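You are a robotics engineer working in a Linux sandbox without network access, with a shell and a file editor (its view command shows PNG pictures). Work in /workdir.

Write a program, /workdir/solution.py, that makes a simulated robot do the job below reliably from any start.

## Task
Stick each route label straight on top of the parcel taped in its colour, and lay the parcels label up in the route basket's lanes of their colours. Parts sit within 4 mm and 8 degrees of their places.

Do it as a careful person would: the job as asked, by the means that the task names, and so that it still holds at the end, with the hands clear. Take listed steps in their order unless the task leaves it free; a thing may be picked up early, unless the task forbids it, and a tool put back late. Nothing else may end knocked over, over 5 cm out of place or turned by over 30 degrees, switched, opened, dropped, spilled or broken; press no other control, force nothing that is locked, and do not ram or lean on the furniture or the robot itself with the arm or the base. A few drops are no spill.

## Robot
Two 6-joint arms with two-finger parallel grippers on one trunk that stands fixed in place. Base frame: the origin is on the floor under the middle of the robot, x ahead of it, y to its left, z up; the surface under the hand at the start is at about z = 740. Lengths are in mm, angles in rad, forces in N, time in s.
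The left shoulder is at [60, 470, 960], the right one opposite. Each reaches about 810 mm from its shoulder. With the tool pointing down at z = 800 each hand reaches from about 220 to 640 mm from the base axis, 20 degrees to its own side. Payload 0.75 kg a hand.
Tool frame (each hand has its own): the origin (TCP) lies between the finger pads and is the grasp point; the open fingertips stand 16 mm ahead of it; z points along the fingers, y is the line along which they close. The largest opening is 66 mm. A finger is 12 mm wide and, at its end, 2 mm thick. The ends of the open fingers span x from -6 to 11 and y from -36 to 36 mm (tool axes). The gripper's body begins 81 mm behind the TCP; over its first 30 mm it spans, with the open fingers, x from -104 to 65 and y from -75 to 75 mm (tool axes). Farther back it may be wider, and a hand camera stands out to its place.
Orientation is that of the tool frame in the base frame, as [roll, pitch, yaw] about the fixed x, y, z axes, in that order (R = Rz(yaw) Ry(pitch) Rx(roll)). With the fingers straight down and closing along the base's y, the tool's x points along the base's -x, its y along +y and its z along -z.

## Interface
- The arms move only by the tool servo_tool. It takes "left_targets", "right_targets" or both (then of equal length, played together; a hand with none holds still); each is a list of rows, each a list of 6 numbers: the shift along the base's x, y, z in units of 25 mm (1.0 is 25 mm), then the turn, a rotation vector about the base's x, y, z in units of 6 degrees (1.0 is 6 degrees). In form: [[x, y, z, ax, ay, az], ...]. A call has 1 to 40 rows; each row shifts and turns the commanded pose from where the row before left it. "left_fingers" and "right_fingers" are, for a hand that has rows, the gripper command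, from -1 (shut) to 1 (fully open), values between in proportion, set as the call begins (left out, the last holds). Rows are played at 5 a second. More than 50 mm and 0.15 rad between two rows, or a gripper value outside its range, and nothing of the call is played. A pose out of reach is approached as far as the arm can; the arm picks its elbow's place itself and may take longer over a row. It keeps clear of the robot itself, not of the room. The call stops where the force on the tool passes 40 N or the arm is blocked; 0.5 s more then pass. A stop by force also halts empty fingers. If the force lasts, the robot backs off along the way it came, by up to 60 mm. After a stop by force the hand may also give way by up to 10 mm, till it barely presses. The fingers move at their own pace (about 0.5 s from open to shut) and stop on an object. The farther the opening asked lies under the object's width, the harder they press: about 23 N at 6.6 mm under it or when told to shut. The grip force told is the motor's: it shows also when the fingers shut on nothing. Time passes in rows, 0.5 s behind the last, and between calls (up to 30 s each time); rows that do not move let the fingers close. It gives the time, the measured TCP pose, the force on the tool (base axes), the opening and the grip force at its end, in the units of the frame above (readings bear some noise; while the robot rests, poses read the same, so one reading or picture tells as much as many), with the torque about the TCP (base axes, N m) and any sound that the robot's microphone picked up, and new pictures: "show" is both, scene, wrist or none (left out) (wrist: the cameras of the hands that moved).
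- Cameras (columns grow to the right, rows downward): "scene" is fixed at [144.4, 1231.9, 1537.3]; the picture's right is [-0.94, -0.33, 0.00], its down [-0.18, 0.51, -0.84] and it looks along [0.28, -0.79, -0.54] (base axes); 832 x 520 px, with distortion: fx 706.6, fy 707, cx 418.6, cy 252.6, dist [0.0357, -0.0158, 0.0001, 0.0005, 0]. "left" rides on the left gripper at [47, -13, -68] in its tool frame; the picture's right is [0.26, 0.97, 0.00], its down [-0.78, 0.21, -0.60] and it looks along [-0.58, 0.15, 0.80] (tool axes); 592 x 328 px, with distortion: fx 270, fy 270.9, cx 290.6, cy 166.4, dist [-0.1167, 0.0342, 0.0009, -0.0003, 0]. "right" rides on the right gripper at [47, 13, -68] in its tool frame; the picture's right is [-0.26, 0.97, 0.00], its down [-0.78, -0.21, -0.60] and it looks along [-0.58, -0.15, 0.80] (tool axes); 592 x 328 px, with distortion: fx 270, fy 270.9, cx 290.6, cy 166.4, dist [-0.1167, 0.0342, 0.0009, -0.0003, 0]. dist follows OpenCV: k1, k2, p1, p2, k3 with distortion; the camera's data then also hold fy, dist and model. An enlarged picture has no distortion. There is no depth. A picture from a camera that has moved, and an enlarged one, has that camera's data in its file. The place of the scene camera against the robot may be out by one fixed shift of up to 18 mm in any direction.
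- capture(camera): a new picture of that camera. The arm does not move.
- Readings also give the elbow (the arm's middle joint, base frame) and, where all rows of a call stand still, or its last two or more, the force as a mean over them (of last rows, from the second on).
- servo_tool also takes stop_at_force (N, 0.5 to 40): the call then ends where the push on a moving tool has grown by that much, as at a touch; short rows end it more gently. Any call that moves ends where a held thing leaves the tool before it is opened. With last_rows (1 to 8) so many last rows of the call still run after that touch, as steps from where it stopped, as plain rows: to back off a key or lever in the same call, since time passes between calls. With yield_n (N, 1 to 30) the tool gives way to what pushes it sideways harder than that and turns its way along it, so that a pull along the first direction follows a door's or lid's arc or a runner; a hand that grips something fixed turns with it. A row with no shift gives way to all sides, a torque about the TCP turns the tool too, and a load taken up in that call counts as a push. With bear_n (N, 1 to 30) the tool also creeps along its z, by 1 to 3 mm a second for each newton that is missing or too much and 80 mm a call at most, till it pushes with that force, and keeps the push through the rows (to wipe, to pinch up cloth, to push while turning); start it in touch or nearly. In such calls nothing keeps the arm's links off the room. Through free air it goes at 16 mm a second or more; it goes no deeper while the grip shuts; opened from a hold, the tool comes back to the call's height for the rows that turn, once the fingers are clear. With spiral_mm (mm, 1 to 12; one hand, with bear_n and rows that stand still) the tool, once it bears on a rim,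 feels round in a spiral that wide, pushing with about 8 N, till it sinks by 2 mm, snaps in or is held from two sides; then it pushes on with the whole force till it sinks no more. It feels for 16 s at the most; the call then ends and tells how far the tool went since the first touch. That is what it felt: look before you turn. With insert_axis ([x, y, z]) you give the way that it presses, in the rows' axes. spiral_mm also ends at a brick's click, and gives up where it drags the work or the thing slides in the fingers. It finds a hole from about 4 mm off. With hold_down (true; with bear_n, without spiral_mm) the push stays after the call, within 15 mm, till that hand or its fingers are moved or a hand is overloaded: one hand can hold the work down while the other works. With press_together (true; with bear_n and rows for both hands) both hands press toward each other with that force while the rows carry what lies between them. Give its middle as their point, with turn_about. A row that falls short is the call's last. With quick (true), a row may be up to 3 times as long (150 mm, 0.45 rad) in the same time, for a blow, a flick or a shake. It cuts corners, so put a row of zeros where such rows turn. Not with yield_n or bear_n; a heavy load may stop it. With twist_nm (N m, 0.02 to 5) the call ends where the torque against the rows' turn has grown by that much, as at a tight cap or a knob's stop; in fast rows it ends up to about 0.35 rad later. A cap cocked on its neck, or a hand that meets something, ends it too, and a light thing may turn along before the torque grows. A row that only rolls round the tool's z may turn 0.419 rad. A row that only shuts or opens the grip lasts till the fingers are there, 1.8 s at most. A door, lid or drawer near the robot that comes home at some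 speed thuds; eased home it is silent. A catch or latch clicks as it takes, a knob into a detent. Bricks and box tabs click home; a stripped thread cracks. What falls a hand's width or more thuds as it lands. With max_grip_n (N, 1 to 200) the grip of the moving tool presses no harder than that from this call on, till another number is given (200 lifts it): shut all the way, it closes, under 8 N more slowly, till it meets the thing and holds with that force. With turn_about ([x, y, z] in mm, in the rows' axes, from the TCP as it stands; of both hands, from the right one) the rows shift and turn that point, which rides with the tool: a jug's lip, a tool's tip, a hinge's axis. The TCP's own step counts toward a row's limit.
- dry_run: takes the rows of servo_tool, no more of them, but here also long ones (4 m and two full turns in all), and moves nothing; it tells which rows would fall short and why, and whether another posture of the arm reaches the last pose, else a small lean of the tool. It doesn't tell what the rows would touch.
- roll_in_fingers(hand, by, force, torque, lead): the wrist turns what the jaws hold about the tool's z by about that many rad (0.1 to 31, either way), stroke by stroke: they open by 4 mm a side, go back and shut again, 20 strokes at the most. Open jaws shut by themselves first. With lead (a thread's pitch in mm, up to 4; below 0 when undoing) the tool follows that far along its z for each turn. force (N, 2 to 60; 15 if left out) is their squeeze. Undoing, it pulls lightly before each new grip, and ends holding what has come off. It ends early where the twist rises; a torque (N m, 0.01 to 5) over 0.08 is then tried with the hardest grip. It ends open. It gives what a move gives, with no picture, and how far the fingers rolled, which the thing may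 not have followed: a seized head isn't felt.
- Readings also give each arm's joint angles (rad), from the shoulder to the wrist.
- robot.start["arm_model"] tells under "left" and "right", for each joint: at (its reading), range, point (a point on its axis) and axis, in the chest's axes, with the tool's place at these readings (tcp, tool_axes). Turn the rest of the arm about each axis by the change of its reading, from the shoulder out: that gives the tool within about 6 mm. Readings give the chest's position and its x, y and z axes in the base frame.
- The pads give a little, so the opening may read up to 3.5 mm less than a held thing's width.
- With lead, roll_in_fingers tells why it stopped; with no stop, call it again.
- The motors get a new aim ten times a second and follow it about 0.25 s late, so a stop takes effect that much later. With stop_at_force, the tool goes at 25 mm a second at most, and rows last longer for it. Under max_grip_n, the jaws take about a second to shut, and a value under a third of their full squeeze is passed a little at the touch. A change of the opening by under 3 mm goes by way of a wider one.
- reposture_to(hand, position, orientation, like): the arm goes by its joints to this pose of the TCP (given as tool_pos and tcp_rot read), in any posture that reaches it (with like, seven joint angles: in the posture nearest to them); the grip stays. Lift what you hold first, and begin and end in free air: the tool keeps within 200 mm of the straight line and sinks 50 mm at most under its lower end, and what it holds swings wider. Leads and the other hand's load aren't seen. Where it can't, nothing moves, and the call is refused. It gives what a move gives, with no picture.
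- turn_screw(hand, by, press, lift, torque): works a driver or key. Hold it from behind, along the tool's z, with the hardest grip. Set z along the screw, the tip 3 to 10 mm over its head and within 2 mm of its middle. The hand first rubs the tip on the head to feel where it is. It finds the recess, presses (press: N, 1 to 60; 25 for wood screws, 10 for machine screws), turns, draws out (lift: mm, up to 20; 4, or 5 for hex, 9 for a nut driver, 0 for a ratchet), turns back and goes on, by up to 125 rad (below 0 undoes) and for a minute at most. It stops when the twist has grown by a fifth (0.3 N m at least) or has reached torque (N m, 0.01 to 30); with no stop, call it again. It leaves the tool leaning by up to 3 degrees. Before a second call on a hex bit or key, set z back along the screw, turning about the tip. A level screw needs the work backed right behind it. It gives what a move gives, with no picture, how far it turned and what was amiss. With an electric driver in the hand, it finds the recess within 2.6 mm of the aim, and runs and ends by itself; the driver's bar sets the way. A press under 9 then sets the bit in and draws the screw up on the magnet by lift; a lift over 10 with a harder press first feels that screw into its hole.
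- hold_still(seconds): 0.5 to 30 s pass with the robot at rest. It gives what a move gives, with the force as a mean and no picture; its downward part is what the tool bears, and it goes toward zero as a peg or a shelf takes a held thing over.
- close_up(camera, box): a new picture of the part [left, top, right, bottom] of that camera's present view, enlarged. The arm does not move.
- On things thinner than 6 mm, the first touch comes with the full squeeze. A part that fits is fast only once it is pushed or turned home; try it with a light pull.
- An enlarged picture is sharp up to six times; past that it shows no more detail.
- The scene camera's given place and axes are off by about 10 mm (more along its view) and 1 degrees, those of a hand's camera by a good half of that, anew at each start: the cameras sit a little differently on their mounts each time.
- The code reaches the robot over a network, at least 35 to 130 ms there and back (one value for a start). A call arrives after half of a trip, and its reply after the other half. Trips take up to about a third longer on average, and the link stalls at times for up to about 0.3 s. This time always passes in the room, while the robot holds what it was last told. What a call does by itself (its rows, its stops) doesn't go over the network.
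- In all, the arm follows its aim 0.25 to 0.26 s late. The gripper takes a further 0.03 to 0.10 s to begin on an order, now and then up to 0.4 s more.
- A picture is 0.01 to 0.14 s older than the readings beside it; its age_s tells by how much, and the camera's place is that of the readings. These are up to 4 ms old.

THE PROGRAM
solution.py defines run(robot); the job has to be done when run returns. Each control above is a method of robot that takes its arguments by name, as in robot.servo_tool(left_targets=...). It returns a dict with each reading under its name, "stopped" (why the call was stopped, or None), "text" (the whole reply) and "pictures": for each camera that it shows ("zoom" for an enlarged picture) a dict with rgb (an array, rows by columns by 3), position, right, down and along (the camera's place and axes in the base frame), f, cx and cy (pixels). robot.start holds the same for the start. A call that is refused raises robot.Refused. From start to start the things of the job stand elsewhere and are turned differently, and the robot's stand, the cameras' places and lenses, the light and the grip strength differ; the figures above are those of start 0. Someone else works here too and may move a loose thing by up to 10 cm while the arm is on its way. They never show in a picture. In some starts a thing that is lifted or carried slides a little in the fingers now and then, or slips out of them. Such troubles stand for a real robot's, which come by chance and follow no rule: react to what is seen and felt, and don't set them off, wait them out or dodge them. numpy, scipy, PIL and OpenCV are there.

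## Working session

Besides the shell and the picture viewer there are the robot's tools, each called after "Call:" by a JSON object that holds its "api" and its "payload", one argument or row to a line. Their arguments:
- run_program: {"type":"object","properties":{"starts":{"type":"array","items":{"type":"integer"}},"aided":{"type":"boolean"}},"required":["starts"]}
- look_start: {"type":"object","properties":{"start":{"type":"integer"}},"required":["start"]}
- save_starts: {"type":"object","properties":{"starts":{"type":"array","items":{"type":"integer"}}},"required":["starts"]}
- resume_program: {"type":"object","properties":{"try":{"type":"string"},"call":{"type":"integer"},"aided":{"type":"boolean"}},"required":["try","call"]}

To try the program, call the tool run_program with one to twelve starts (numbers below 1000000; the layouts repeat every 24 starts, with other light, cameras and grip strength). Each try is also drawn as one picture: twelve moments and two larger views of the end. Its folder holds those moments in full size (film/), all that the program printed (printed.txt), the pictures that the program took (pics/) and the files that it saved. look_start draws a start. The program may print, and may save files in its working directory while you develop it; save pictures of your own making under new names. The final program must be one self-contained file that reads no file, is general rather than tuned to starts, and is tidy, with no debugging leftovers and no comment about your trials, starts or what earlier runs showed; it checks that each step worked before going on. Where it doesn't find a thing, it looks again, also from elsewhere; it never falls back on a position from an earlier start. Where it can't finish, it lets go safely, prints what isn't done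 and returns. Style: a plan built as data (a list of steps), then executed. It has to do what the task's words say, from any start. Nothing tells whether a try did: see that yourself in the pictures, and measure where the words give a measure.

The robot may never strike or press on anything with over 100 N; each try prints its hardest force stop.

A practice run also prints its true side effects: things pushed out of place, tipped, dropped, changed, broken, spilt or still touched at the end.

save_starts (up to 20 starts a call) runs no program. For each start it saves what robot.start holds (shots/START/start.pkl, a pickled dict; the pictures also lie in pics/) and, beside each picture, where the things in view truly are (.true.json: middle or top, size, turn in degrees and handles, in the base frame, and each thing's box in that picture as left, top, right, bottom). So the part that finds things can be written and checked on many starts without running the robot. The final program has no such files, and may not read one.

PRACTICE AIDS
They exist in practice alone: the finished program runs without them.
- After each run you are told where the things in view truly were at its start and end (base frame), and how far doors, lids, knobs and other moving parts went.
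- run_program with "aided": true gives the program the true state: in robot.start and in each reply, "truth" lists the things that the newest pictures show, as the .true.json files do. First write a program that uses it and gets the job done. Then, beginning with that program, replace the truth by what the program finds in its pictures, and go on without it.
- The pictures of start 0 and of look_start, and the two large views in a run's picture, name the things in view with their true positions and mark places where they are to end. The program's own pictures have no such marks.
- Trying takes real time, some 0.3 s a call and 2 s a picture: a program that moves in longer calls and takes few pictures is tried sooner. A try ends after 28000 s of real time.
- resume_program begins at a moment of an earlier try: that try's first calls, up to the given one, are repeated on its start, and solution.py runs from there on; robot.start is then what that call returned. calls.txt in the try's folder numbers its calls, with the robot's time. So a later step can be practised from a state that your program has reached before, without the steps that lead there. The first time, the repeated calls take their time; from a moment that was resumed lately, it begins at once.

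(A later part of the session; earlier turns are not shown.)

```bash
cd /workdir; cat src/f_job.py
```

```text
# ---------------------------------------------------------------- poses of the hands

PINCH_PITCH, PINCH_DEPTH = 38.0, 12.0   # the fingers' slope, and how far they go onto a tab
PRESS_AT, PRESS_LEAN = 28.0, -30.0      # where along a label it is first pressed, leaning away
HANGING, LYING, FLAT = (10, 10, 8, 4, 4, 4), (6, 6, 1, 3, 3, 4), (8, 8, 0, 0, 0, 6)   # doubts about a label
ABOUT = planar(0, 0, 0, 180)            # a parcel end for end
SIDEWAYS = -1                           # the wrist's branch with the fingers closing up and down


def fingertips(at, heading=0.0, lean=0.0):
    return pointing(at, heading, lean) @ frame((0, 0, -TIP))


def pinching(at, swing, back=0.0):
    """The right tool in a label's frame, its fingertips at a point (or that far back from it),
    pointing along the label and down, swung about the closing line."""
    return (pointing(at, 0, 90 - PINCH_PITCH) @ frame(turn=(0, 0, 90)) @ frame(turn=(0, swing, 0))
            @ frame((0, 0, -TIP - back)))


def at_tab(swing, back=0.0):
    return pinching((PINCH_DEPTH - LABEL[0] / 2, 0, 0), swing, back)


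def hanging(slope, x):
    """A label sloping down toward its band, with the point x of its middle line at the origin."""
    return frame(turn=(0, slope, 0)) @ frame((-x, 0, 0))


def hovering(gap, slope):
    """A sloping label in its parcel's frame, the far end that far above its place."""
    return frame((LABEL[0] / 2 + 0.5, 0, gap)) @ hanging(slope, LABEL[0] / 2)


def laying(height, swing):
    """The right tool in a parcel's frame, that high above it, the label's far end in its place."""
    free = LABEL[0] - PINCH_DEPTH
    return pinching((LABEL[0] / 2 + 1.5 - np.sqrt(free ** 2 - height ** 2), 0, height), swing)


def grasps(depth):
    """Ways to hold a parcel across its width: the tool in its frame, and how awkward that is."""
    ways = [(lean + 0.7 * offset, planar(0, 0, 0, end) @ fingertips((-offset, 0, -depth), 0, lean)
             @ frame(turn=(0, 0, flip)))
            for lean, offset, end, flip in itertools.product(range(0, 46, 5), (0, 15, 32), (0, 180), (0, 180))]
    return sorted(ways, key=lambda way: way[0])


ASIDE = {"left": pointing((330, 720, 1040), 40), "right": pointing((330, -720, 1040), -40)}
PARKED = {"left": pointing((330, 400, 980), 0), "right": planar(340, -300, 940, -5) @ pinching((0, 0, 0), 0)}
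LOOKOUTS = {"left": [pointing((x, y, 990), heading, -10) for x, y, heading in
                     ((400, 330, -90), (540, 430, -90), (400, 380, 90), (500, 230, -90), (300, 250, -90))],
            "right": [pointing((x, y, 990), heading, -10) for x, y, heading in
                      ((520, -350, 90), (380, -330, 90), (600, -380, 90))]}


# ---------------------------------------------------------------- the job

class Job(Bench):
    def __init__(self, robot):
        super().__init__(robot)
        self.known_bench = None     # an outline that is sure to lie within the bench
        self.taken_from = None      # where the parcel in the hand stood
        self.swing = self.slot = 0  # how the right hand holds its label, and where it lay
        self.drift = np.zeros(3)    # how far labels land from where they are aimed
        self.stuck = {}             # how each label lies on its parcel

    # ---- finding things

    def survey(self):
        """Calibrate the hands' cameras and find everything."""
        for hand in self.hands:
            if not hand.calibrate():
                hand.travel(LOOKOUTS[hand.name][0], within=10)
                if not hand.calibrate():
                    raise Trouble(f"the {hand.name} camera does not make out its fingers")
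        self.find("basket", "dispenser", *PARCELS)
        self.left.travel(self.overlook(), within=10)
        self.see(self.left, "basket")
        corners = np.vstack([apply(thing.pose, solid_points(solid, 999))
                             for thing in self.things.values() for solid in thing.solids])
        self.known_bench = cv2.convexHull(corners[:, :2].astype(np.float32))

    def overlook(self):
        """A pose of the left hand from which it sees the basket's lanes and sign."""
        basket = self.things["basket"].at
        poses = [pointing(basket + (-back, 40, 220), 0, lean) for back, lean in
                 ((0, -20), (30, -15), (50, -8), (70, 0), (100, 5), (130, 10))]
        return next((pose for pose in poses if self.left.margin(pose) > 0.15), poses[-1])

    def find(self, *names):
        """Look for things from one place after another till each has been seen."""
        for eye, part in self.viewpoints():
            names = self.look(eye, *names, part=part)
            if not names:
                return
        raise Trouble("not found: " + ", ".join(names))

    def viewpoints(self):
        yield self.scene, None
        free = [hand for hand in self.hands if not hand.load]
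        for hand in free:
            hand.travel(ASIDE[hand.name], within=10)
        whole = View(self.robot.start["pictures"]["scene"])
        for y in (-150, 400, 120):
            corners = solid_points(box((280, 660), (y - 230, y + 230), (TABLE, TABLE + 80)), 999)
            pixels = whole.project(corners)[0].clip(0, whole.size)
            yield self.scene, np.r_[pixels.min(0), pixels.max(0)].astype(int).tolist()
        for hand in free:
            hand.set_width(66, 1)
            for pose in LOOKOUTS[hand.name]:
                hand.travel(pose, within=10)
                yield hand, None
            hand.travel(ASIDE[hand.name], within=10)

    def park(self, hand):
        """Take a hand out of the other one's way."""
        if SIDE[hand.name] * hand.pose[1, 3] < 280:
            hand.travel(PARKED[hand.name], SIDEWAYS if hand is self.right else 1, within=15)

    def recover(self):
        """After trouble, lift both hands clear, put back what they carry, and look for
        whatever has been missed."""
        for hand in self.hands:
            if hand.has_parcel and hand.width < 35:
                self.missing.add(hand.load.name)
                hand.load = None
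            if not hand.load:
                hand.rise(20)
            hand.clear(25)
            if hand.has_parcel:
                self.put(hand, lambda: self.taken_from)
            if not hand.load:
                hand.set_width(66, 1)
        self.find(*self.missing)

    # ---- choosing how to go about it

    def lane(self, colour):
        return self.things["basket"].pose @ frame((0, lane_offset(colour), FLOOR + PARCELS[colour][2]))

    def label(self, colour):
        dispenser = self.things["dispenser"]
        return dispenser.pose @ frame((0, dispenser.slots[colour], 0))

    def strain(self, hand, pose, width, obstacles, room, branch=1):
        """How hard a pose is for a hand: 0 with room to spare, infinite if it cannot be taken."""
        margin = min(hand.margin(shifted(pose, UP * rise), branch) for rise in (0, 55))
        if margin < 0.03:
            return np.inf
        gap = clearance(apply(pose, hand_points(width)), obstacles) - room
        return np.inf if gap < 0 else 200 * max(0, 0.25 - margin) + 2 * max(0, 3 - gap)

    def best_carry(self, colour, start, goals, hands, depth, opening=66):
        """The cheapest (cost, hand, grasp, goal) to take a parcel to one of the (cost, goal)s."""
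        obstacles, best = self.obstacles(self.things[colour]), (np.inf, None, None, None)
        for (awkward, grasp), hand, (cost, goal) in itertools.product(grasps(depth), hands, goals):
            cost += awkward + 15 * (hand is self.right)
            if cost < best[0]:
                cost += self.strain(hand, start @ grasp, opening, obstacles, 2 * (opening == 66))
            if cost < best[0]:
                cost += self.strain(hand, goal @ grasp, PARCELS[colour][1] + 4, obstacles, 0.5)
            if cost < best[0]:
                best = cost, hand, grasp, goal
        return best

    def best_fetch(self, colour, goal):
        return self.best_carry(colour, self.things[colour].pose, [(0, goal), (0, goal @ ABOUT)],
                               [hand for hand in self.hands if not hand.load], 22)

    def best_filing(self, colour, start, opening=66):
        lane = self.lane(colour)
        return self.best_carry(colour, start, [(0, lane), (25, lane @ ABOUT)], [self.left], 17, opening)

    def best_swing(self, colour):
        """The swing at which the right hand gets at a label's tab most easily."""
        if colour not in self.things["dispenser"].slots:
            return self.swing
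        obstacles = self.obstacles(self.things["dispenser"])
        return min((0, 10, 20, 30, -10, -20, 40), key=lambda swing: abs(swing) + self.strain(
            self.right, self.label(colour) @ at_tab(swing), 0, obstacles, 2, SIDEWAYS))

    def station_cost(self, colour, pose, swing):
        """How hard it is for both hands to label a parcel that stands at a pose."""
        parcel = self.things[colour]
        obstacles = self.obstacles(parcel)
        gap = clearance(apply(pose, solid_points(parcel.solids[0])), obstacles)
        cost = np.inf if gap < 12 else max(0, 30 - gap)
        for hand, tool, width, branch in (
                (self.right, laying(8, swing), 8, SIDEWAYS), (self.left, fingertips((-35, 0, 0)), 0, 1),
                (self.left, fingertips((PRESS_AT, 0, 0), 0, PRESS_LEAN), 0, 1)):
            if cost < np.inf:
                cost += self.strain(hand, pose @ tool, width, obstacles, 5, branch)
        return cost

    def best_station(self, colour):
        """The cheapest (cost, pose) for labelling a parcel: where it stands, or a free place
        among the things, which is sure to be on the bench."""
        parcel, swing = self.things[colour], self.best_swing(colour)
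        poses = [parcel.pose, parcel.pose @ ABOUT]
        places = [(x, y) for x in range(280, 520, 20) for y in range(-60, 280, 20)
                  if cv2.pointPolygonTest(self.known_bench, (x, y), True) > 40]
        poses += [planar(x, y, parcel.at[2], yaw) for x, y in places for yaw in range(0, 106, 15)]
        costs = [self.station_cost(colour, pose, swing) + 0.15 * abs(wrap(yaw_of(pose) - 35))
                 + 12 * (k > 1) for k, pose in enumerate(poses)]
        best = np.inf, None
        for k in np.argsort(costs)[:8]:
            if costs[k] < best[0]:
                cost = costs[k] + 0.3 * self.best_filing(colour, poses[k])[0]
                if k > 1:
                    cost += 0.3 * self.best_fetch(colour, poses[k])[0]
                best = min(best, (cost, poses[k]), key=lambda entry: entry[0])
        return best

    def order(self):
        """The colours, low parcels first, so that the fingers have room beside those in the
        lanes, but each only once there is room to label it."""
        ahead, order = copy.copy(self), []
        ahead.things = dict(self.things)
        while len(order) < len(PARCELS):
            waiting = sorted((c for c in PARCELS if c not in order), key=lambda c: PARCELS[c][2])
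            best = np.inf, waiting[0]
            for rank, colour in enumerate(waiting):
                if 15 * (rank + 1) < best[0]:
                    best = min(best, (ahead.best_station(colour)[0] + 15 * rank, colour), key=lambda e: e[0])
            order.append(best[1])
            ahead.things[best[1]] = make_parcel(best[1], self.lane(best[1]))
        return order

    # ---- moving parcels

    def pick(self, hand, colour, grasp, opening=66):
        """Grip a parcel and lift it."""
        def gripping(height):
            return shifted(self.things[colour].pose @ grasp, UP * height)

        hand.set_width(66, 1)
        hand.travel(shifted(gripping(75), 25 * unit(gripping(0)[:3, 0] * (1, 1, 0))), within=8)
        self.see(hand, colour)
        hand.set_width(opening, 1)
        for _ in range(3):
            hand.travel(gripping(32), within=3)
            self.see(hand, colour)
            if np.abs(between(hand.pose, gripping(0))[[0, 1, 5]]).max() < 5:
                break
        hand.reach(gripping(27), gripping(0), pace=10, within=3)
        hand.set_width(0)
        if abs(hand.width - PARCELS[colour][1]) > 6:
            hand.set_width(opening)
            raise Trouble(f"the fingers missed the {colour} parcel")
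        hand.load, self.taken_from = self.things[colour], self.things[colour].pose
        hand.grasp = inverse(hand.pose) @ hand.load.pose
        hand.rise(30)
        self.feel_load(hand)

    def feel_load(self, hand):
        if hand.width < 35:
            raise Trouble(f"the {hand.load.name} parcel slipped out")

    def put(self, hand, goal):
        """Set the held parcel down at goal(), let go and rise."""
        def holding(height):
            return shifted(goal() @ inverse(hand.grasp), UP * height)

        colour = hand.load.name
        hand.travel(holding(66))
        self.feel_load(hand)
        for height in (52, 22, 6, 6, 6):
            hand.reach(holding(height), pace=12)
            self.feel_load(hand)
            self.look(hand)
            print('      put',height,'own',between(goal(),hand.load.pose),'true',rel_lane(colour))
            if height < 10 and np.linalg.norm(between(hand.pose, holding(0))[[0, 1, 5]]) < 1.6:
                break
        hand.move(holding(-2), pace=3)
        hand.load.pose, hand.load.doubt = planar(*hand.load.at[:2], goal()[2, 3], yaw_of(hand.load.pose)), 2 * KNOWN
        hand.load = None
        hand.set_width(PARCELS[colour][1] + 5)
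        hand.move(shifted(hand.pose, UP * 55), pace=10)
        hand.set_width(66)
        self.see(hand, colour)

    def fetch(self, colour):
        """Bring a parcel to a place where both hands can work on it."""
        self.find()
        _, station = self.best_station(colour)
        if station is None:
            raise Trouble(f"there is no room to label the {colour} parcel")
        if not any(np.allclose(station, self.things[colour].pose @ end) for end in (np.eye(4), ABOUT)):
            _, hand, grasp, goal = self.best_fetch(colour, station)
            self.park(self.left if hand is self.right else self.right)
            self.pick(hand, colour, grasp)
            self.put(hand, lambda: goal)
        parcel = self.things[colour]
        if abs(wrap(yaw_of(parcel.pose) - yaw_of(station))) > 90:
            parcel.pose = parcel.pose @ ABOUT

    # ---- labelling

    def peel(self, colour):
        """Pinch a label's tab and peel it off the dispenser."""
        hand, swing = self.right, self.best_swing(colour)
        self.park(self.left)
        hand.set_width(33, 1)
        hand.travel(self.label(colour) @ at_tab(swing, 70), SIDEWAYS)
        self.see(hand, "dispenser")
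        for back in (25, 0, 0):
            hand.reach(self.label(colour) @ at_tab(swing, back), pace=10)
            self.see(hand, "dispenser")
            if np.linalg.norm(between(hand.pose, self.label(colour) @ at_tab(swing))[:3]) < 2.5:
                break
        hand.set_width(0)
        hand.rise(72, pace=8)
        dispenser = self.things["dispenser"]
        self.swing, self.slot = swing, dispenser.slots[colour]
        self.remake(make_dispenser(dispenser.pose, {c: y for c, y in dispenser.slots.items() if c != colour}))
        hand.load = make_label(colour, np.eye(4))
        hand.grasp = inverse(pinching((0, 0, 0), swing)) @ hanging(PINCH_PITCH + 3, PINCH_DEPTH - LABEL[0] / 2)
        hand.carry()

    def measure_label(self, view, colour, guess, doubt, flat_from=-LABEL[0] / 2):
        """The pose of a label in the frame of its parcel, in a picture whose camera is known."""
        parcel, view.doubt = self.things[colour], np.zeros(6)
        label = make_label(colour, parcel.pose @ guess, flat_from)
        search(view, label, 20, np.arange(-12, 13, 4), step=2)
        label.doubt = np.array(doubt, float)
        fit(view, [label], reaches=(5, 3.5, 3.5, 2.5, 2, 1.5, 1.5))
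        if label.match < 0.5:
            raise Trouble(f"the {colour} label is not to be seen at its parcel")
        fit(view, [parcel], [make_label(colour, label.pose)], (3.5, 2.5, 2, 2))
        if parcel.sought > 10 and parcel.match < 0.3:
            self.missing.add(colour)
            raise Trouble(f"the {colour} parcel is no longer under its label")
        return inverse(parcel.pose) @ label.pose

    def on(self, colour, pose):
        return self.things[colour].pose @ pose

    def hover(self, colour, gap, slope=PINCH_PITCH + 3, back=0.0):
        """The right tool, with the label's far end that far above and short of its place."""
        label = shifted(hovering(gap, slope), -self.drift - (back, 0, 0))
        return self.on(colour, label) @ inverse(self.right.grasp)

    def meet(self, colour):
        """Bring the label up to its parcel, and the left hand's camera over the far end."""
        left, right = self.left, self.right
        self.park(left)
        right.travel(self.hover(colour, 40, back=60), SIDEWAYS, within=6)
        self.see(right, colour)
        left.set_width(66, 1)
        left.travel(self.on(colour, fingertips((45, 0, 70), 0, PRESS_LEAN)), within=8)
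        self.see(left, colour)
        left.reach(self.on(colour, fingertips((PRESS_AT, 0, 40), 0, PRESS_LEAN)), pace=15, within=4)
        self.see(left, colour)
        self.remake(make_parcel(colour, self.things[colour].pose, covered=True))
        right.reach(self.hover(colour, 20, back=30), self.hover(colour, 16), pace=12, within=4)

    def aim(self, colour):
        """Steer the label's far end to just above its place; gives the label's slope."""
        right = self.right
        for attempt in range(10):
            guess = inverse(self.things[colour].pose) @ right.pose @ right.grasp
            place = self.measure_label(self.left.view(), colour, guess, HANGING)
            right.grasp = inverse(right.pose) @ self.on(colour, place)
            slope = np.degrees(np.arcsin(-place[2, 0]))
            miss = between(shifted(place, self.drift), hovering(5.5, slope))
            print('      end',apply(place,(39,0,0)),'slope',round(slope,1),'miss',miss)
            if (np.abs(miss) < np.array([1.3, 1.2, 2.5, 2, 2, 1.5]) * (1 + attempt / 8)).all():
                return slope
            right.move(nudged(right.pose, 0.75 * between(right.pose, self.hover(colour, 5.5, slope))), pace=4)
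        raise Trouble(f"the {colour} label does not come to its place")

    def lay(self, colour):
        """Touch the label's far end down and lower the rest on an arc about it. If it does not
        lie in its place, lift it off again."""
        for attempt in range(4):
            slope = self.aim(colour)
            start, axes = self.hover(colour, 0, slope), self.things[colour].pose[:3, :3]
            angles = np.radians(np.linspace(slope, 10, 7))
            points = (LABEL[0] - PINCH_DEPTH) * np.c_[-np.cos(angles), 0 * angles, np.sin(angles)]
            arc = [shifted(start, axes @ (point - points[0])) for point in points]
            self.right.move(*arc, pace=3)
            place = self.measure_label(self.left.view(), colour, np.eye(4), LYING, 15)
            miss = np.array([place[0, 3] + 0.8, place[1, 3], 0])
            self.drift = np.clip(self.drift + 0.5 * miss, -4, 4)
            if np.linalg.norm(miss) < 2 + 0.4 * attempt and abs(yaw_of(place)) < 4:
                return
            self.right.move(*arc[::-1], shifted(start, UP * 14), pace=3)
        raise Trouble(f"the {colour} label does not come to lie in its place")

    def stick(self, colour):
        """Lay the label on its parcel, press its far end on and let go of the tab."""
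        left, right = self.left, self.right
        self.meet(colour)
        self.lay(colour)
        left.set_width(0)
        left.reach(self.on(colour, fingertips((PRESS_AT, 0, 12), 0, PRESS_LEAN)), pace=8, within=3)
        left.move(self.on(colour, fingertips((PRESS_AT, 0, -4), 0, PRESS_LEAN)), pace=3)
        right.load, axes = None, self.things[colour].pose[:3, :3]
        right.set_width(8)
        right.move(*(shifted(right.pose, axes @ way) for way in ((-12, 0, 0), (-30, 0, 4))), pace=4)
        right.move(shifted(right.pose, axes @ (-40, 0, 40)))
        left.rise(50)
        self.park(right)

    def smooth(self, colour):
        """Dab the label down from end to end, along its middle and along its sides."""
        left, place = self.left, np.eye(4)
        for opening in (0, 26, None):
            left.set_width(66, 1)
            left.travel(self.on(colour, fingertips((-12, 0, 45))))
            view = self.see(left, colour)
            place = self.measure_label(view, colour, place, FLAT, -LABEL[0] / 2 if opening is None else 0)
            self.remake(make_parcel(colour, self.things[colour].pose, True, place))
            if opening is not None:
                left.set_width(opening)
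                dabs = [self.on(colour, place) @ fingertips((x, 0, z))
                        for x in np.linspace(30, -35, 7) for z in (14, 14, 4, -5.5, -5.5, 14, 14)]
                left.reach(dabs[0], pace=15, within=3)
                left.move(*dabs)
        self.stuck[colour] = place

    # ---- filing

    def off_lane(self, colour):
        """How far a parcel lies from the middle of its lane (mm, mm, degrees)."""
        pose = inverse(self.lane(colour)) @ self.things[colour].pose
        return np.abs([pose[0, 3], pose[1, 3], wrap(yaw_of(pose), 180)])

    def file(self, colour):
        """Lay a labelled parcel in the middle of its lane."""
        for _ in range(3):
            off = self.off_lane(colour)
            if (off < (2.6, 2.6, 4)).all():
                return
            opening = PARCELS[colour][1] + 6 if off.max() < 20 else 66
            _, hand, grasp, goal = self.best_filing(colour, self.things[colour].pose, opening)
            if hand is None:
                raise Trouble(f"the {colour} lane is out of reach")
            way = inverse(self.lane(colour)) @ goal
            if opening == 66:
                hand.set_width(66, 1)
                for height in (85, 45):
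                    hand.travel(shifted(self.lane(colour) @ way @ grasp, UP * height))
                    self.see(hand, "basket")
            self.pick(hand, colour, grasp, opening)
            self.put(hand, lambda: self.lane(colour) @ way)

    def inspect(self, colour):
        """Look at a filed parcel once more, and set it right if it has shifted."""
        grasp, goal = self.best_filing(colour, self.lane(colour), PARCELS[colour][1] + 6)[2:]
        self.left.travel(self.overlook() if grasp is None else shifted(goal @ grasp, UP * 75))
        self.things[colour].doubt = 2 * KNOWN
        self.see(self.left, "basket", colour)
        self.file(colour)

    # ---- leaving off

    def let_go(self):
        """Put back whatever the hands hold."""
        self.recover()
        if self.right.load:
            slot = self.things["dispenser"].pose @ frame((0, self.slot, 0))
            self.park(self.left)
            self.right.travel(shifted(slot @ at_tab(self.swing), UP * 72), SIDEWAYS)
            self.right.move(slot @ at_tab(self.swing), pace=6)
            self.right.load = None
            self.right.set_width(20)
            self.right.move(slot @ at_tab(self.swing, 50), pace=6)

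    def retire(self):
        for hand in self.hands:
            hand.clear(100)
```

```bash
cd /workdir; cat src/g_run.py dev/hook.py dev/x5.py dev/rp.py dev/res.py dev/x3.py dev/sub.py dev/m.py
```

```text
# ---------------------------------------------------------------- the plan

ATTEMPTS = 4
PER_PARCEL = ("fetch", "peel", "stick", "smooth", "file")


def attempt(job, step, *arguments):
    """Do a step, trying again after trouble; gives the last trouble if it never works."""
    failure = None
    for _ in range(ATTEMPTS):
        try:
            if failure:
                job.recover()
            getattr(job, step)(*arguments)
            return None
        except (Trouble, job.robot.Refused) as trouble:
            failure = str(trouble)
    return failure


def run(robot):
    job, undone = Job(robot), {}
    failure = attempt(job, "survey")
    if failure:
        print("Nothing is done:", failure)
        return
    colours = job.order()
    plan = [(step, colour) for colour in colours for step in PER_PARCEL]
    plan += [("inspect", colour) for colour in colours]
    for step, colour in plan:
        failure = colour not in undone and attempt(job, step, colour)
        if failure:
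            undone[colour] = f"{step}: {failure}"
            attempt(job, "let_go")
            if STOP_EARLY: break
    attempt(job, "retire")
    for colour, reason in undone.items():
        print(f"The {colour} parcel is not done ({reason}).")


# ======================= dev hook
import pickle, time, traceback
np.set_printoptions(precision=1, suppress=True, linewidth=200)
LOG=[]; TRUTH={}; NPIC=[0]
def draw(view,things,k=1.5,gamma=.75,reach=2):
    im=cv2.resize(view.rgb,None,fx=k,fy=k,interpolation=cv2.INTER_CUBIC); im=np.uint8(255*(im/255)**gamma)
    cs,_=cv2.findContours(view.hidden,cv2.RETR_LIST,cv2.CHAIN_APPROX_SIMPLE); cv2.drawContours(im,[np.int32(c*k) for c in cs],-1,(0,255,255),1)
    for t in things:
        P,ac,_,sc,off=find_edges(view,t,things,reach)
        if not len(P): continue
        for u,o,s in zip(view.project(P)[0],off,sc):
            c=(255,0,0) if np.isnan(o) else (0,255,0) if abs(o)<2.5*np.hypot(.35,.5/s) else (255,0,255)
            cv2.circle(im,tuple(np.int32(((u+.5)*k-.5)*16)),16,c,-1,cv2.LINE_AA,4)
    return im
class Spy:
    def __init__(s,r): s.r=r; s.start=r.start; s.Refused=r.Refused; s.note(r.start); s.n=0
    def note(s,rep):
        for t in rep.get('truth') or []: TRUTH[t['name']]=t
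    def __getattr__(s,n):
        f=getattr(s.r,n)
        def g(**k):
            rep=f(**k); s.note(rep); s.n+=1; s.last=rep
            if rep.get('stopped'): print('   [stop]',s.n,rep['stopped'][:150])
            return rep
        return g
def tp(name):
    n={'basket':'route basket','dispenser':'label dispenser'}.get(name,name+'-taped parcel' if name in PARCELS else name)
    t=TRUTH.get(n)
    if t is None: return None
    T=planar(*t['centre'],t['yaw']+90)
    return T@frame((-35,0,0)) if name=='dispenser' else T
_view=Eye.view; NV=[0]; _DUMP=open('looks.pkl','wb')
def view_(self,part=None):
    v=_view(self,part); NV[0]+=1; b=self.bench
    td=lambda t: None if t is None else {k:(x.astype(np.float32) if k=='edges' else x) for k,x in t.__dict__.items()}
    import zlib
    pickle.dump(zlib.compress(pickle.dumps(dict(n=NV[0],L=NPIC[0]+1,eye=self.name,part=part,view={k:x for k,x in v.__dict__.items() if k not in('rgb','image')},
        things={n:td(t) for n,t in b.things.items()},anchored=b.anchored,reading={k:x for k,x in b.reading.items() if k not in('pictures','truth','text')},truth=dict(TRUTH),
        eyes={e.name:dict(error=e.error,lens=e.lens,doubt=e.doubt,grasp=getattr(e,'grasp',None),sure_at=getattr(e,'sure_at',None),errors=getattr(e,'errors',None),turning=getattr(e,'turning',None),load=td(e.load)) for e in (b.scene,*b.hands)},job={k:getattr(b,k) for k in ('stuck','swing','known_bench','missing','taken_from','drift','slot')},scene_at=b.robot.start['pictures']['scene']['position']))),_DUMP); _DUMP.flush()
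    return v
Eye.view=view_
_look=Bench.look
def look(self,eye,*names,**k):
    e0=eye.error.copy(); r=_look(self,eye,*names,**k); v=self.last_view; NPIC[0]+=1
    ts=list(self.things.values())+[h.load for h in self.hands if h.load and h.load.name not in PARCELS and 0]
    cv2.imwrite(f'L{NPIC[0]:03d}_{eye.name}.jpg',draw(v,ts,k=1.5 if eye.name!='scene' else 1.1)[...,::-1])
    print(f' L{NPIC[0]} c{self.robot.n} {eye.name} missed {r} err {eye.error}',' '.join(f'{t.name[:3]}:{t.found}/{t.sought}~{t.match:.2f}' for t in ts if t.name in names or t in self.last_seen))
    return r
Bench.look=look
def report(job):
    out=[]
    for n,t in job.things.items():
        T=tp(n)
        if T is not None: d=t.at-T[:3,3]; out.append(f'{n[:3]}({d[0]:.0f},{d[1]:.0f},{wrap(yaw_of(t.pose)-yaw_of(T),180 if n in PARCELS else 360):.1f})')
    print(' map-truth',' '.join(out))
_ml=Job.measure_label; _mk=make_label; LAST=[None]
def make_label(*a,**k): LAST.append(_mk(*a,**k)); return LAST[-1]
def ml(self,view,colour,*a):
    LAST.clear()
    if view is not self.last_view: NPIC[0]+=1; print(f' L{NPIC[0]} c{self.robot.n}',end='')
    try:
        p=_ml(self,view,colour,*a); t=self.things[colour]; print(f'   label on parcel {p[:2,3]} {yaw_of(p):.1f} m{LAST[0].found}/{LAST[0].sought} p{t.found}/{t.sought}',end=' '); return p
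    finally:
        if LAST: cv2.imwrite(f'L{NPIC[0]:03d}_label.jpg',draw(view,[LAST[0],self.things[colour]])[...,::-1])
        print('true',rel_label(colour))
Job.measure_label=ml
STOP_EARLY=True
def rel_label(c):
    a,b=tp(c),tp(c+' route label')
    if a is None or b is None: return None
    p=inverse(a)@b
    if abs(yaw_of(p))>90: p=planar(0,0,0,180)@p
    return np.r_[p[:2,3],p[2,3]-PARCELS[c][2]/2,yaw_of(p)]
def rel_lane(c):
    a,b=tp('basket'),tp(c)
    if a is None or b is None: return None
    p=inverse(a)@b; return np.r_[p[0,3],p[1,3]-lane_offset(c),b[2,3]-TABLE-PARCELS[c][2]/2,yaw_of(p)]
import builtins,sys
_LOGF=open('log.txt','w')
def print(*a,**k): builtins.print(*a,**k,file=_LOGF,flush=True)
def say(*a): print(*a); builtins.print(*a)

def traced(name):
    f=getattr(Job,name)
    def g(self,*a):
        print('==',name,*a,'t',self.reading['time'],'c',self.robot.n,'wall',round(time.time()-T0))
        try: r=f(self,*a)
        except Exception as e: print('!!',name,*a,repr(e),'' if isinstance(e,Trouble) else traceback.format_exc()); TROUBLES.append(f'{name} {a} L{NPIC[0]}: {e}'[:150]); raise
        if name=='file': print('RESULT',a[0],'label',rel_label(a[0]),'lane',rel_lane(a[0]),'own',self.off_lane(a[0]))
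        if name=='survey': report(self)
        if name=='order': print(r)
        return r
    g.__name__=name; g.__doc__=f.__doc__; setattr(Job,name,g)
T0=time.time(); TROUBLES=[]
for _n in ('survey','order','fetch','peel','stick','smooth','file','recover','inspect','let_go','retire'):
    if hasattr(Job,_n): traced(_n)
_run=run
def brief(c):
    a,b=rel_label(c),rel_lane(c)
    return c[:3]+('' if a is None or abs(a).max()>40 else ' L%.0f,%.0f,%.0f'%tuple(a[[0,1,3]]))+('' if b is None or abs(b[:2]).max()>40 else ' P%.0f,%.0f,%.0f'%(*b[:2],wrap(b[3],180)))
def run(robot):
    try: _run(Spy(robot))
    except Exception: print(traceback.format_exc()); say(traceback.format_exc()[-400:])
    for t in TROUBLES[:5]: say(t)
    say('wall',round(time.time()-T0),*map(brief,PARCELS))
"replay looks of a run offline"
import glob,json,pickle,sys,zlib,os,time
exec(open('/workdir/dev/dbg.py').read())
for f in sorted(glob.glob('/workdir/src/[e-z]_*.py')): exec(open(f).read())
def looks(run):
    run=glob.glob(f'/workdir/runs/{run}*')[0]; out=[]
    pics=[p for p in sorted(glob.glob(run+'/pics/*.png'),key=lambda p:int(os.path.basename(p).split('_')[0])) if not os.path.basename(p).startswith('000_')]
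    with open(run+'/looks.pkl','rb') as f:
        while True:
            try: d=pickle.loads(zlib.decompress(pickle.load(f)))
            except EOFError: break
            d['pic']=pics[d['n']-1] if d['n']<=len(pics) else None; out.append(d)
    return {d['L']:d for d in out}
def mk(d):
    if d is None: return None
    t=Thing.__new__(Thing); t.__dict__.update(d); t.edges=t.edges.astype(float); return t
class FR: pass
def restore(d):
    r=FR(); r.start={'pictures':{'scene':{'position':d['scene_at']}}}
    job=Job(r); job.reading=d['reading']; job.anchored=d['anchored']; job.things={n:mk(t) for n,t in d['things'].items()}
    for e in (job.scene,*job.hands):
        for k,x in d['eyes'][e.name].items(): setattr(e,k,copy.copy(x))
        e.load=mk(e.load)
        if e.load and e.load.name in job.things: e.load=job.things[e.load.name]
    eye={e.name:e for e in (job.scene,*job.hands)}[d['eye']]
    def view(part=None):
        v=View.__new__(View); v.__dict__.update(copy.deepcopy(d['view'])); v.rgb=cv2.imread(d['pic'])[...,::-1].copy(); v.image=cv2.GaussianBlur(features(v.rgb),(0,0),0.8); return v
    eye.view=view
    return job,eye
def tp(d,name):
    n={'basket':'route basket','dispenser':'label dispenser'}.get(name,name+'-taped parcel' if name in PARCELS else name)
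    t=d['truth'].get(n)
    return None if t is None else planar(*t['centre'],t['yaw']+90)
"res.py RUN L experiment: build solution.py that restores the job as it was at look L; the experiment defines go(job)"
import sys,subprocess,base64,re
exec(open('/workdir/dev/rp.py').read())
run,l,x=sys.argv[1],int(sys.argv[2]),sys.argv[3]
d=looks(run)[l]; d.pop('view'); folder=glob.glob(f'/workdir/runs/{run}*')[0]
call=int(re.search(rf' L{l} c(\d+)',open(folder+'/log.txt').read()).group(1))
j=json.load(open(folder+'/pics/000_scene.json'))
st=int(folder.split('start')[-1]); pic=dict(start(st%24)['pictures']['scene']); pic.pop('rgb')
for k in pic:
    if k in j: pic[k]=j[k]
d['scene_pic']=pic
open('/workdir/dev/_r.py','w').write(f'''
import base64,zlib
STATE=pickle.loads(zlib.decompress(base64.b64decode({base64.b64encode(zlib.compress(pickle.dumps(d)))!r})))
def mk(d):
    if d is None: return None
    t=Thing.__new__(Thing); t.__dict__.update(d); t.edges=t.edges.astype(float); return t
def run(robot):
    d=STATE; r=Spy(robot); r.start=dict(r.start); r.start['pictures']=dict(scene=dict(d['scene_pic'],rgb=np.zeros((520,832,3),np.uint8))); r.n={call-1}
    job=Job(r); job.anchored=d['anchored']; job.things={{n:mk(t) for n,t in d['things'].items()}}
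    job.reading=r.hold_still(seconds=0.5)
    for k,v in d.get('job',{{}}).items(): setattr(job,k,v)
    for e in (job.scene,*job.hands):
        for k,x in d['eyes'][e.name].items(): setattr(e,k,x)
        e.load=mk(e.load)
        if e.load and e.load.name in job.things: e.load=job.things[e.load.name]
    try: go(job)
    except Exception: print(traceback.format_exc()); say(traceback.format_exc()[-300:])
'''+open(f'/workdir/dev/{x}.py').read())
subprocess.run(['/workdir/dev/b.sh','_r']); print(os.path.basename(folder),'call',call-1)
TESTLIFT=True
def go(job):
    job.stick('red'); job.smooth('red'); print(rel_label('red'))
import os
os.chdir('/workdir/src')
def sub(f,a,b):
    s=open(f).read(); assert s.count(a)==1,(f,s.count(a),a); open(f,'w').write(s.replace(a,b))
def cut(f,a,b,new):
    "replace from a up to (not including) b"
    s=open(f).read(); i=s.index(a); j=len(s) if b is None else s.index(b,i); open(f,'w').write(s[:i]+new+s[j:])
"montage: m.py out cols scale files..."
import sys
from PIL import Image,ImageDraw
out,cols,w=sys.argv[1],int(sys.argv[2]),int(sys.argv[3]); fs=sys.argv[4:]
ims=[Image.open(f).convert('RGB') for f in fs]
ims=[m.resize((w,int(m.height*w/m.width)),Image.LANCZOS) for m in ims]
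h=max(m.height for m in ims); rows=(len(ims)+cols-1)//cols
W=Image.new('RGB',(cols*w,rows*h))
for i,(m,f) in enumerate(zip(ims,fs)):
    ImageDraw.Draw(m).text((3,3),f.split('/')[-1],fill=(255,255,0)); W.paste(m,((i%cols)*w,(i//cols)*h))
W.save('/workdir/tmp/'+out+'.png')
```

```bash
cd /workdir; ls runs | tail -8; for s in 0 1; do echo "--- $s"; cut -c1-220 runs/026_start$s/log.txt | head -90; done; ls runs/026_start1 runs/026_start1/pics
```

```text
022_start3
023_start3
024_start3
025_start3
026_start0
026_start1
026_start2
026_start5
--- 0
== survey t 0.0 c 0 wall 0
!! survey Trouble('the left camera does not make out its fingers') 
== recover t 4.0 c 3 wall 4
 L1 c8 scene missed [] err [0. 0. 0. 0. 0. 0.] 
== survey t 7.6 c 8 wall 7
 L2 c13 scene missed ['dispenser'] err [1.4 1.8 6.9 0.  0.6 0.2] bas:317/362~0.87 red:115/115~1.00 yel:119/119~1.00 gre:100/105~0.95 pur:104/119~0.73 ora:116/122~0.92
 L3 c16 scene missed ['dispenser'] err [ 1.4  0.5  5.4 -0.   0.5  0.2] red:79/79~1.00
 L4 c17 scene missed ['dispenser'] err [ 0.8  2.   5.  -0.1  0.5  0.2] bas:75/79~0.93 red:89/89~1.00 yel:116/116~1.00 pur:64/66~0.96 ora:61/63~0.95
 L5 c18 scene missed ['dispenser'] err [ 1.4  1.   3.3 -0.1  0.5  0.2] bas:91/98~0.93 red:94/94~1.00 pur:66/67~0.98 ora:39/41~0.93
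 L6 c21 left missed ['dispenser'] err [  0.    0.  -16.7   1.4  -0.3   1.2] bas:273/275~0.99 red:77/78~0.98 gre:16/17~0.94 pur:73/75~0.88 ora:48/48~1.00
 L7 c23 left missed ['dispenser'] err [ -2.4   1.  -17.4   1.9  -0.2   1.5] bas:437/448~0.93 ora:125/125~1.00
 L8 c25 left missed ['dispenser'] err [  7.1   8.5 -16.9   0.6  -0.    1.4] bas:140/141~0.98 yel:58/102~0.56 ora:114/114~1.00
 L9 c27 left missed ['dispenser'] err [  0.3   1.1 -17.9   1.3  -0.6   1.6] bas:266/266~1.00 gre:35/35~1.00 pur:79/80~0.98
 L10 c29 left missed ['dispenser'] err [  2.1  -1.5 -15.5   1.   -0.5   1.1] bas:279/282~0.99 red:122/122~1.00 gre:82/89~0.90 pur:106/106~1.00
 L11 c33 right missed [] err [-0.3 -1.4  4.5  0.3 -0.2  0. ] dis:243/267~0.93
 L12 c35 left missed [] err [  2.9  -0.9 -19.3   1.4   0.2   1.7] bas:351/351~1.00
 map-truth bas(0,5,0.7) red(3,0,0.9) yel(-2,2,0.5) gre(5,-1,0.6) pur(1,2,0.6) ora(-0,2,0.9) dis(-1,-2,0.1)
== order t 63.3 c 35 wall 56
['yellow', 'purple', 'red', 'orange', 'green']
== fetch yellow t 63.3 c 35 wall 75
 L13 c36 scene missed [] err [-10.1   7.4   4.7   0.    0.5   0.1] bas:297/342~0.87 yel:119/119~1.00 pur:103/119~0.71 ora:116/122~0.92
 L14 c39 left missed [] err [  0.1   9.4 -15.7   1.4   0.5   0.1] yel:68/93~0.69
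 L15 c43 left missed [] err [ -1.3   8.5 -16.5   0.9   0.2  -0. ] yel:76/89~0.83
 L16 c53 left missed [] err [  2.9  -0.9 -19.3   1.4   0.2   1.7] 
      put 52 own [-1.4 -0.3 57.2 -0.3 -0.6 -0.6] true [-311.7 -351.6   60.    32. ]
 L17 c56 left missed [] err [  2.9  -0.9 -19.3   1.4   0.2   1.7] 
      put 22 own [ 0.2 -0.4 21.9  0.4  0.4  0.2] true [-311.7 -351.6   25.    33. ]
 L18 c59 left missed [] err [  2.9  -0.9 -19.3   1.4   0.2   1.7] 
      put 6 own [ 0.2  0.3  5.5  0.2 -0.1  0. ] true [-310.7 -351.8    9.    33. ]
 L19 c64 left missed [] err [  8.2  -1.5 -15.7  -0.5  -1.   -0.1] red:40/47~0.60 yel:89/89~1.00
== peel yellow t 116.7 c 64 wall 123
 L20 c70 right missed [] err [  5.1 -10.1   0.1  -0.6   2.3  -2.3] gre:48/48~1.00 dis:37/58~0.58
 L21 c72 right missed [] err [  4.5 -10.   -0.   -1.1   1.   -1.1] gre:16/17~0.88 dis:54/70~0.73
 L22 c74 right missed [] err [ 3.7 -9.9 -0.2 -1.   0.9 -0.7] dis:50/59~0.81
== stick yellow t 134.5 c 76 wall 147
 L23 c79 right missed [] err [ 3.7 -7.4  2.2 -0.7  0.4 -1.2] bas:51/51~1.00 yel:104/114~0.90
 L24 c83 left missed [] err [  0.9  -4.6 -18.7   0.   -0.9   0.7] red:58/58~1.00 yel:76/81~0.93 gre:20/20~1.00
 L25 c85 left missed [] err [  0.9  -4.9 -19.3   0.5  -0.8   0.6] red:57/57~1.00 yel:76/83~0.90
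 L26 c87   label on parcel [14.5 -0.1] -2.1 m65/73 p18/22 true [14.9 -0.4 35.  -1. ]
      end [43.9 -1.1 10.7] slope 41.1 miss [-4.4  0.1 -5.2  0.7 -0.   1.5]
 L27 c89   label on parcel [11.8  0.7] -0.6 m66/73 p23/26 true [12.   0.9 30.  -0. ]
      end [41.   0.4  6. ] slope 41.5 miss [-1.5 -0.7 -0.5  0.9 -0.  -0.2]
 L28 c91   label on parcel [11.8  0.8] -0.4 m66/73 p24/27 true [12.   0.9 30.  -0. ]
      end [41.   0.6  6. ] slope 41.5 miss [-1.5 -0.8 -0.5  0.3 -0.   0.2]
 L29 c93   label on parcel [-2.7 -3.5] -0.1 m46/46 p36/51 true [ 0.8 -3.5 10.  -0. ]
 L30 c95   label on parcel [-1.7 -0.9] 1.3 m39/65 p17/28 true [ 5.  -3.4 25.  -0. ]
      end [28.  -0.2 12.3] slope 40.4 miss [12.4  2.7 -6.8  0.2  0.  -1.5]
 L31 c97true [ 7.9 -3.3 25.   0. ]
!! stick yellow Trouble('the yellow label is not to be seen at its parcel') 
== recover t 160.8 c 97 wall 223
 L32 c102 scene missed ['yellow'] err [-9.7  9.6  3.6 -0.1  0.4 -0. ] bas:318/362~0.87 red:115/115~1.00 gre:20/36~0.56 pur:103/119~0.71 ora:116/122~0.92 dis:144/197~0.73
 L33 c104 scene missed ['yellow'] err [-9.7  8.4  2.  -0.1  0.3 -0. ] red:101/101~1.00 yel:0/29~0.00
 L34 c105 scene missed ['yellow'] err [-10.3   9.8   1.   -0.2   0.3  -0. ] bas:71/78~0.82 red:115/115~1.00 yel:0/15~0.00 pur:91/93~0.97 ora:79/84~0.92
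 L35 c106 scene missed ['yellow'] err [-10.6   9.8  -0.6  -0.2   0.2  -0. ] bas:67/83~0.81 red:115/115~1.00 yel:0/29~0.00 pur:93/94~0.98 ora:53/58~0.89
 L36 c109 left missed ['yellow'] err [ -0.2   0.6 -16.8   1.3  -0.4   1. ] bas:278/279~1.00 red:83/89~0.92 yel:0/72~0.00 pur:77/79~0.86 ora:51/51~1.00
 L37 c111 left missed ['yellow'] err [ -2.    0.3 -17.6   1.8  -0.1   1.2] bas:429/439~0.93 yel:0/21~0.00 ora:125/125~1.00
 L38 c114 left missed ['yellow'] err [  6.2   7.6 -18.1   0.4  -0.1   1.1] bas:155/155~1.00 yel:0/21~0.00 ora:109/109~1.00
 L39 c117 left missed ['yellow'] err [ -0.9  -0.8 -18.4   1.1  -0.6   1.3] bas:263/265~0.98 yel:0/21~0.00 gre:87/88~0.99 pur:60/60~1.00 dis:171/194~0.83
 L40 c119 left missed ['yellow'] err [  1.9  -1.5 -15.4   0.9  -0.5   0.7] bas:273/277~0.97 red:122/122~1.00 yel:1/76~0.00 pur:106/106~1.00
!! recover Trouble('not found: yellow') 
== recover t 201.1 c 120 wall 321
 L41 c123 scene missed ['yellow'] err [-10.6  10.6   0.   -0.2   0.2  -0.1] bas:88/100~0.82 red:115/115~1.00 yel:0/58~0.00 pur:82/86~0.95 ora:81/87~0.90
 L42 c125 scene missed ['yellow'] err [-10.5   9.8  -1.1  -0.3   0.2  -0.1] red:101/101~1.00 yel:0/22~0.00
 L43 c126 scene missed ['yellow'] err [-10.6  11.   -1.9  -0.3   0.2  -0.1] bas:74/86~0.76 red:115/115~1.00 yel:0/12~0.00 pur:80/83~0.96 ora:73/78~0.91
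 L44 c127 scene missed ['yellow'] err [-10.5  10.8  -3.   -0.3   0.2  -0.1] bas:82/100~0.82 red:115/115~1.00 yel:0/24~0.00 pur:82/83~0.98 ora:47/53~0.85
 L45 c130 left missed ['yellow'] err [ -0.2   0.4 -16.7   1.3  -0.4   1. ] bas:279/282~0.99 red:82/86~0.94 yel:0/72~0.00 pur:72/74~0.84 ora:50/50~1.00
 L46 c132 left missed ['yellow'] err [ -1.9  -0.1 -17.4   1.9  -0.1   1.2] bas:430/440~0.93 yel:0/18~0.00 ora:125/125~1.00
 L47 c135 left missed ['yellow'] err [  6.4   7.9 -18.3   0.3  -0.2   1. ] bas:145/146~0.98 yel:0/18~0.00 ora:111/111~1.00
 L48 c138 left missed ['yellow'] err [ -0.5  -1.  -18.1   1.2  -0.5   1.3] bas:261/261~1.00 yel:0/18~0.00 gre:84/86~0.97 pur:64/64~1.00 dis:165/175~0.92
 L49 c140 left missed ['yellow'] err [  1.7  -1.6 -15.4   0.9  -0.5   0.7] bas:272/276~0.97 red:122/122~1.00 yel:1/76~0.00 pur:106/106~1.00
!! recover Trouble('not found: yellow') 
== recover t 233.8 c 141 wall 401
 L50 c144 scene missed ['yellow'] err [-10.6  11.4  -1.7  -0.3   0.2  -0.1] bas:85/97~0.80 red:115/115~1.00 yel:0/54~0.00 pur:82/86~0.95 ora:81/88~0.89
 L51 c146 scene missed ['yellow'] err [-10.5  10.6  -2.8  -0.3   0.1  -0.1] red:101/101~1.00 yel:0/25~0.00
 L52 c147 scene missed ['yellow'] err [-10.4  11.6  -3.6  -0.4   0.2  -0.1] bas:75/87~0.76 red:115/115~1.00 yel:0/12~0.00 pur:77/80~0.92 ora:73/78~0.91
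 L53 c148 scene missed ['yellow'] err [-10.3  11.2  -4.5  -0.4   0.1  -0.1] bas:84/102~0.80 red:115/115~1.00 yel:0/26~0.00 pur:80/82~0.96 ora:47/52~0.87
 L54 c151 left missed ['yellow'] err [  0.1   0.3 -16.5   1.3  -0.3   0.9] bas:280/281~1.00 red:82/86~0.94 yel:0/72~0.00 pur:73/75~0.85 ora:50/50~1.00
 L55 c153 left missed ['yellow'] err [ -2.2  -0.6 -17.5   1.9  -0.1   1.1] bas:432/441~0.94 yel:0/72~0.00 ora:125/125~1.00
 L56 c155 left missed ['yellow'] err [  5.6   8.3 -18.3   0.4  -0.2   1. ] bas:143/144~0.98 yel:0/72~0.00 ora:113/113~1.00
 L57 c157 left missed ['yellow'] err [ -0.6  -0.7 -17.9   1.3  -0.6   1.3] bas:262/262~1.00 yel:0/72~0.00 gre:39/39~1.00 pur:77/78~0.98 dis:123/134~0.89
 L58 c159 left missed ['yellow'] err [  1.7  -1.9 -15.3   0.9  -0.5   0.7] bas:272/274~0.96 red:122/122~1.00 yel:1/76~0.00 pur:106/106~1.00
!! recover Trouble('not found: yellow') 
== let_go t 271.7 c 160 wall 484
== recover t 271.7 c 160 wall 484
 L59 c163 scene missed ['yellow'] err [-10.2  11.7  -3.2  -0.4   0.2  -0.2] bas:92/103~0.86 red:115/115~1.00 yel:0/58~0.00 pur:84/87~0.96 ora:83/89~0.91
 L60 c165 scene missed ['yellow'] err [-10.1  11.1  -4.1  -0.4   0.1  -0.1] red:101/101~1.00 yel:0/25~0.00
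 L61 c166 scene missed ['yellow'] err [-10.   12.3  -4.3  -0.4   0.1  -0.2] bas:75/87~0.76 red:115/115~1.00 yel:0/12~0.00 pur:73/76~0.96 ora:72/77~0.91
 L62 c167 scene missed ['yellow'] err [-10.   11.9  -5.3  -0.4   0.2  -0.1] bas:92/103~0.84 red:115/115~1.00 yel:0/25~0.00 pur:75/76~0.98 ora:45/50~0.86
 L63 c170 left missed ['yellow'] err [ -0.1  -0.  -16.6   1.3  -0.3   0.9] bas:277/280~0.99 red:82/86~0.94 yel:0/72~0.00 pur:76/78~0.85 ora:50/50~1.00
 L64 c172 left missed ['yellow'] err [ -2.1  -0.8 -17.4   1.9  -0.1   1.1] bas:435/442~0.95 yel:0/18~0.00 ora:125/125~1.00
--- 1
== survey t 0.0 c 0 wall 0
!! survey Trouble('the left camera does not make out its fingers') 
== recover t 4.1 c 3 wall 4
 L1 c8 scene missed [] err [0. 0. 0. 0. 0. 0.] 
== survey t 8.0 c 8 wall 7
!! survey Trouble('the left camera does not make out its fingers') 
== recover t 9.4 c 11 wall 9
 L2 c16 scene missed [] err [0. 0. 0. 0. 0. 0.] 
== survey t 13.3 c 16 wall 13
!! survey Trouble('the left camera does not make out its fingers') 
== recover t 14.6 c 19 wall 15
 L3 c24 scene missed [] err [0. 0. 0. 0. 0. 0.] 
== survey t 18.5 c 24 wall 18
!! survey Trouble('the left camera does not make out its fingers') 
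Nothing is done: the left camera does not make out its fingers
survey () L0: the left camera does not make out its fingers
survey () L1: the left camera does not make out its fingers
survey () L2: the left camera does not make out its fingers
survey () L3: the left camera does not make out its fingers
wall 20 red yel gre pur ora
runs/026_start1:
L001_scene.jpg
L002_scene.jpg
L003_scene.jpg
calls.txt
film
film.png
log.txt
looks.pkl
pics
printed.txt
solution.py

runs/026_start1/pics:
000_left.json
000_left.png
000_right.json
000_right.png
000_scene.json
000_scene.png
001_left.json
001_left.png
003_left.json
003_left.png
009_scene.json
009_scene.png
010_left.json
010_left.png
012_left.json
012_left.png
018_scene.json
018_scene.png
019_left.json
019_left.png
021_left.json
021_left.png
027_scene.json
027_scene.png
028_left.json
028_left.png
030_left.json
030_left.png
```

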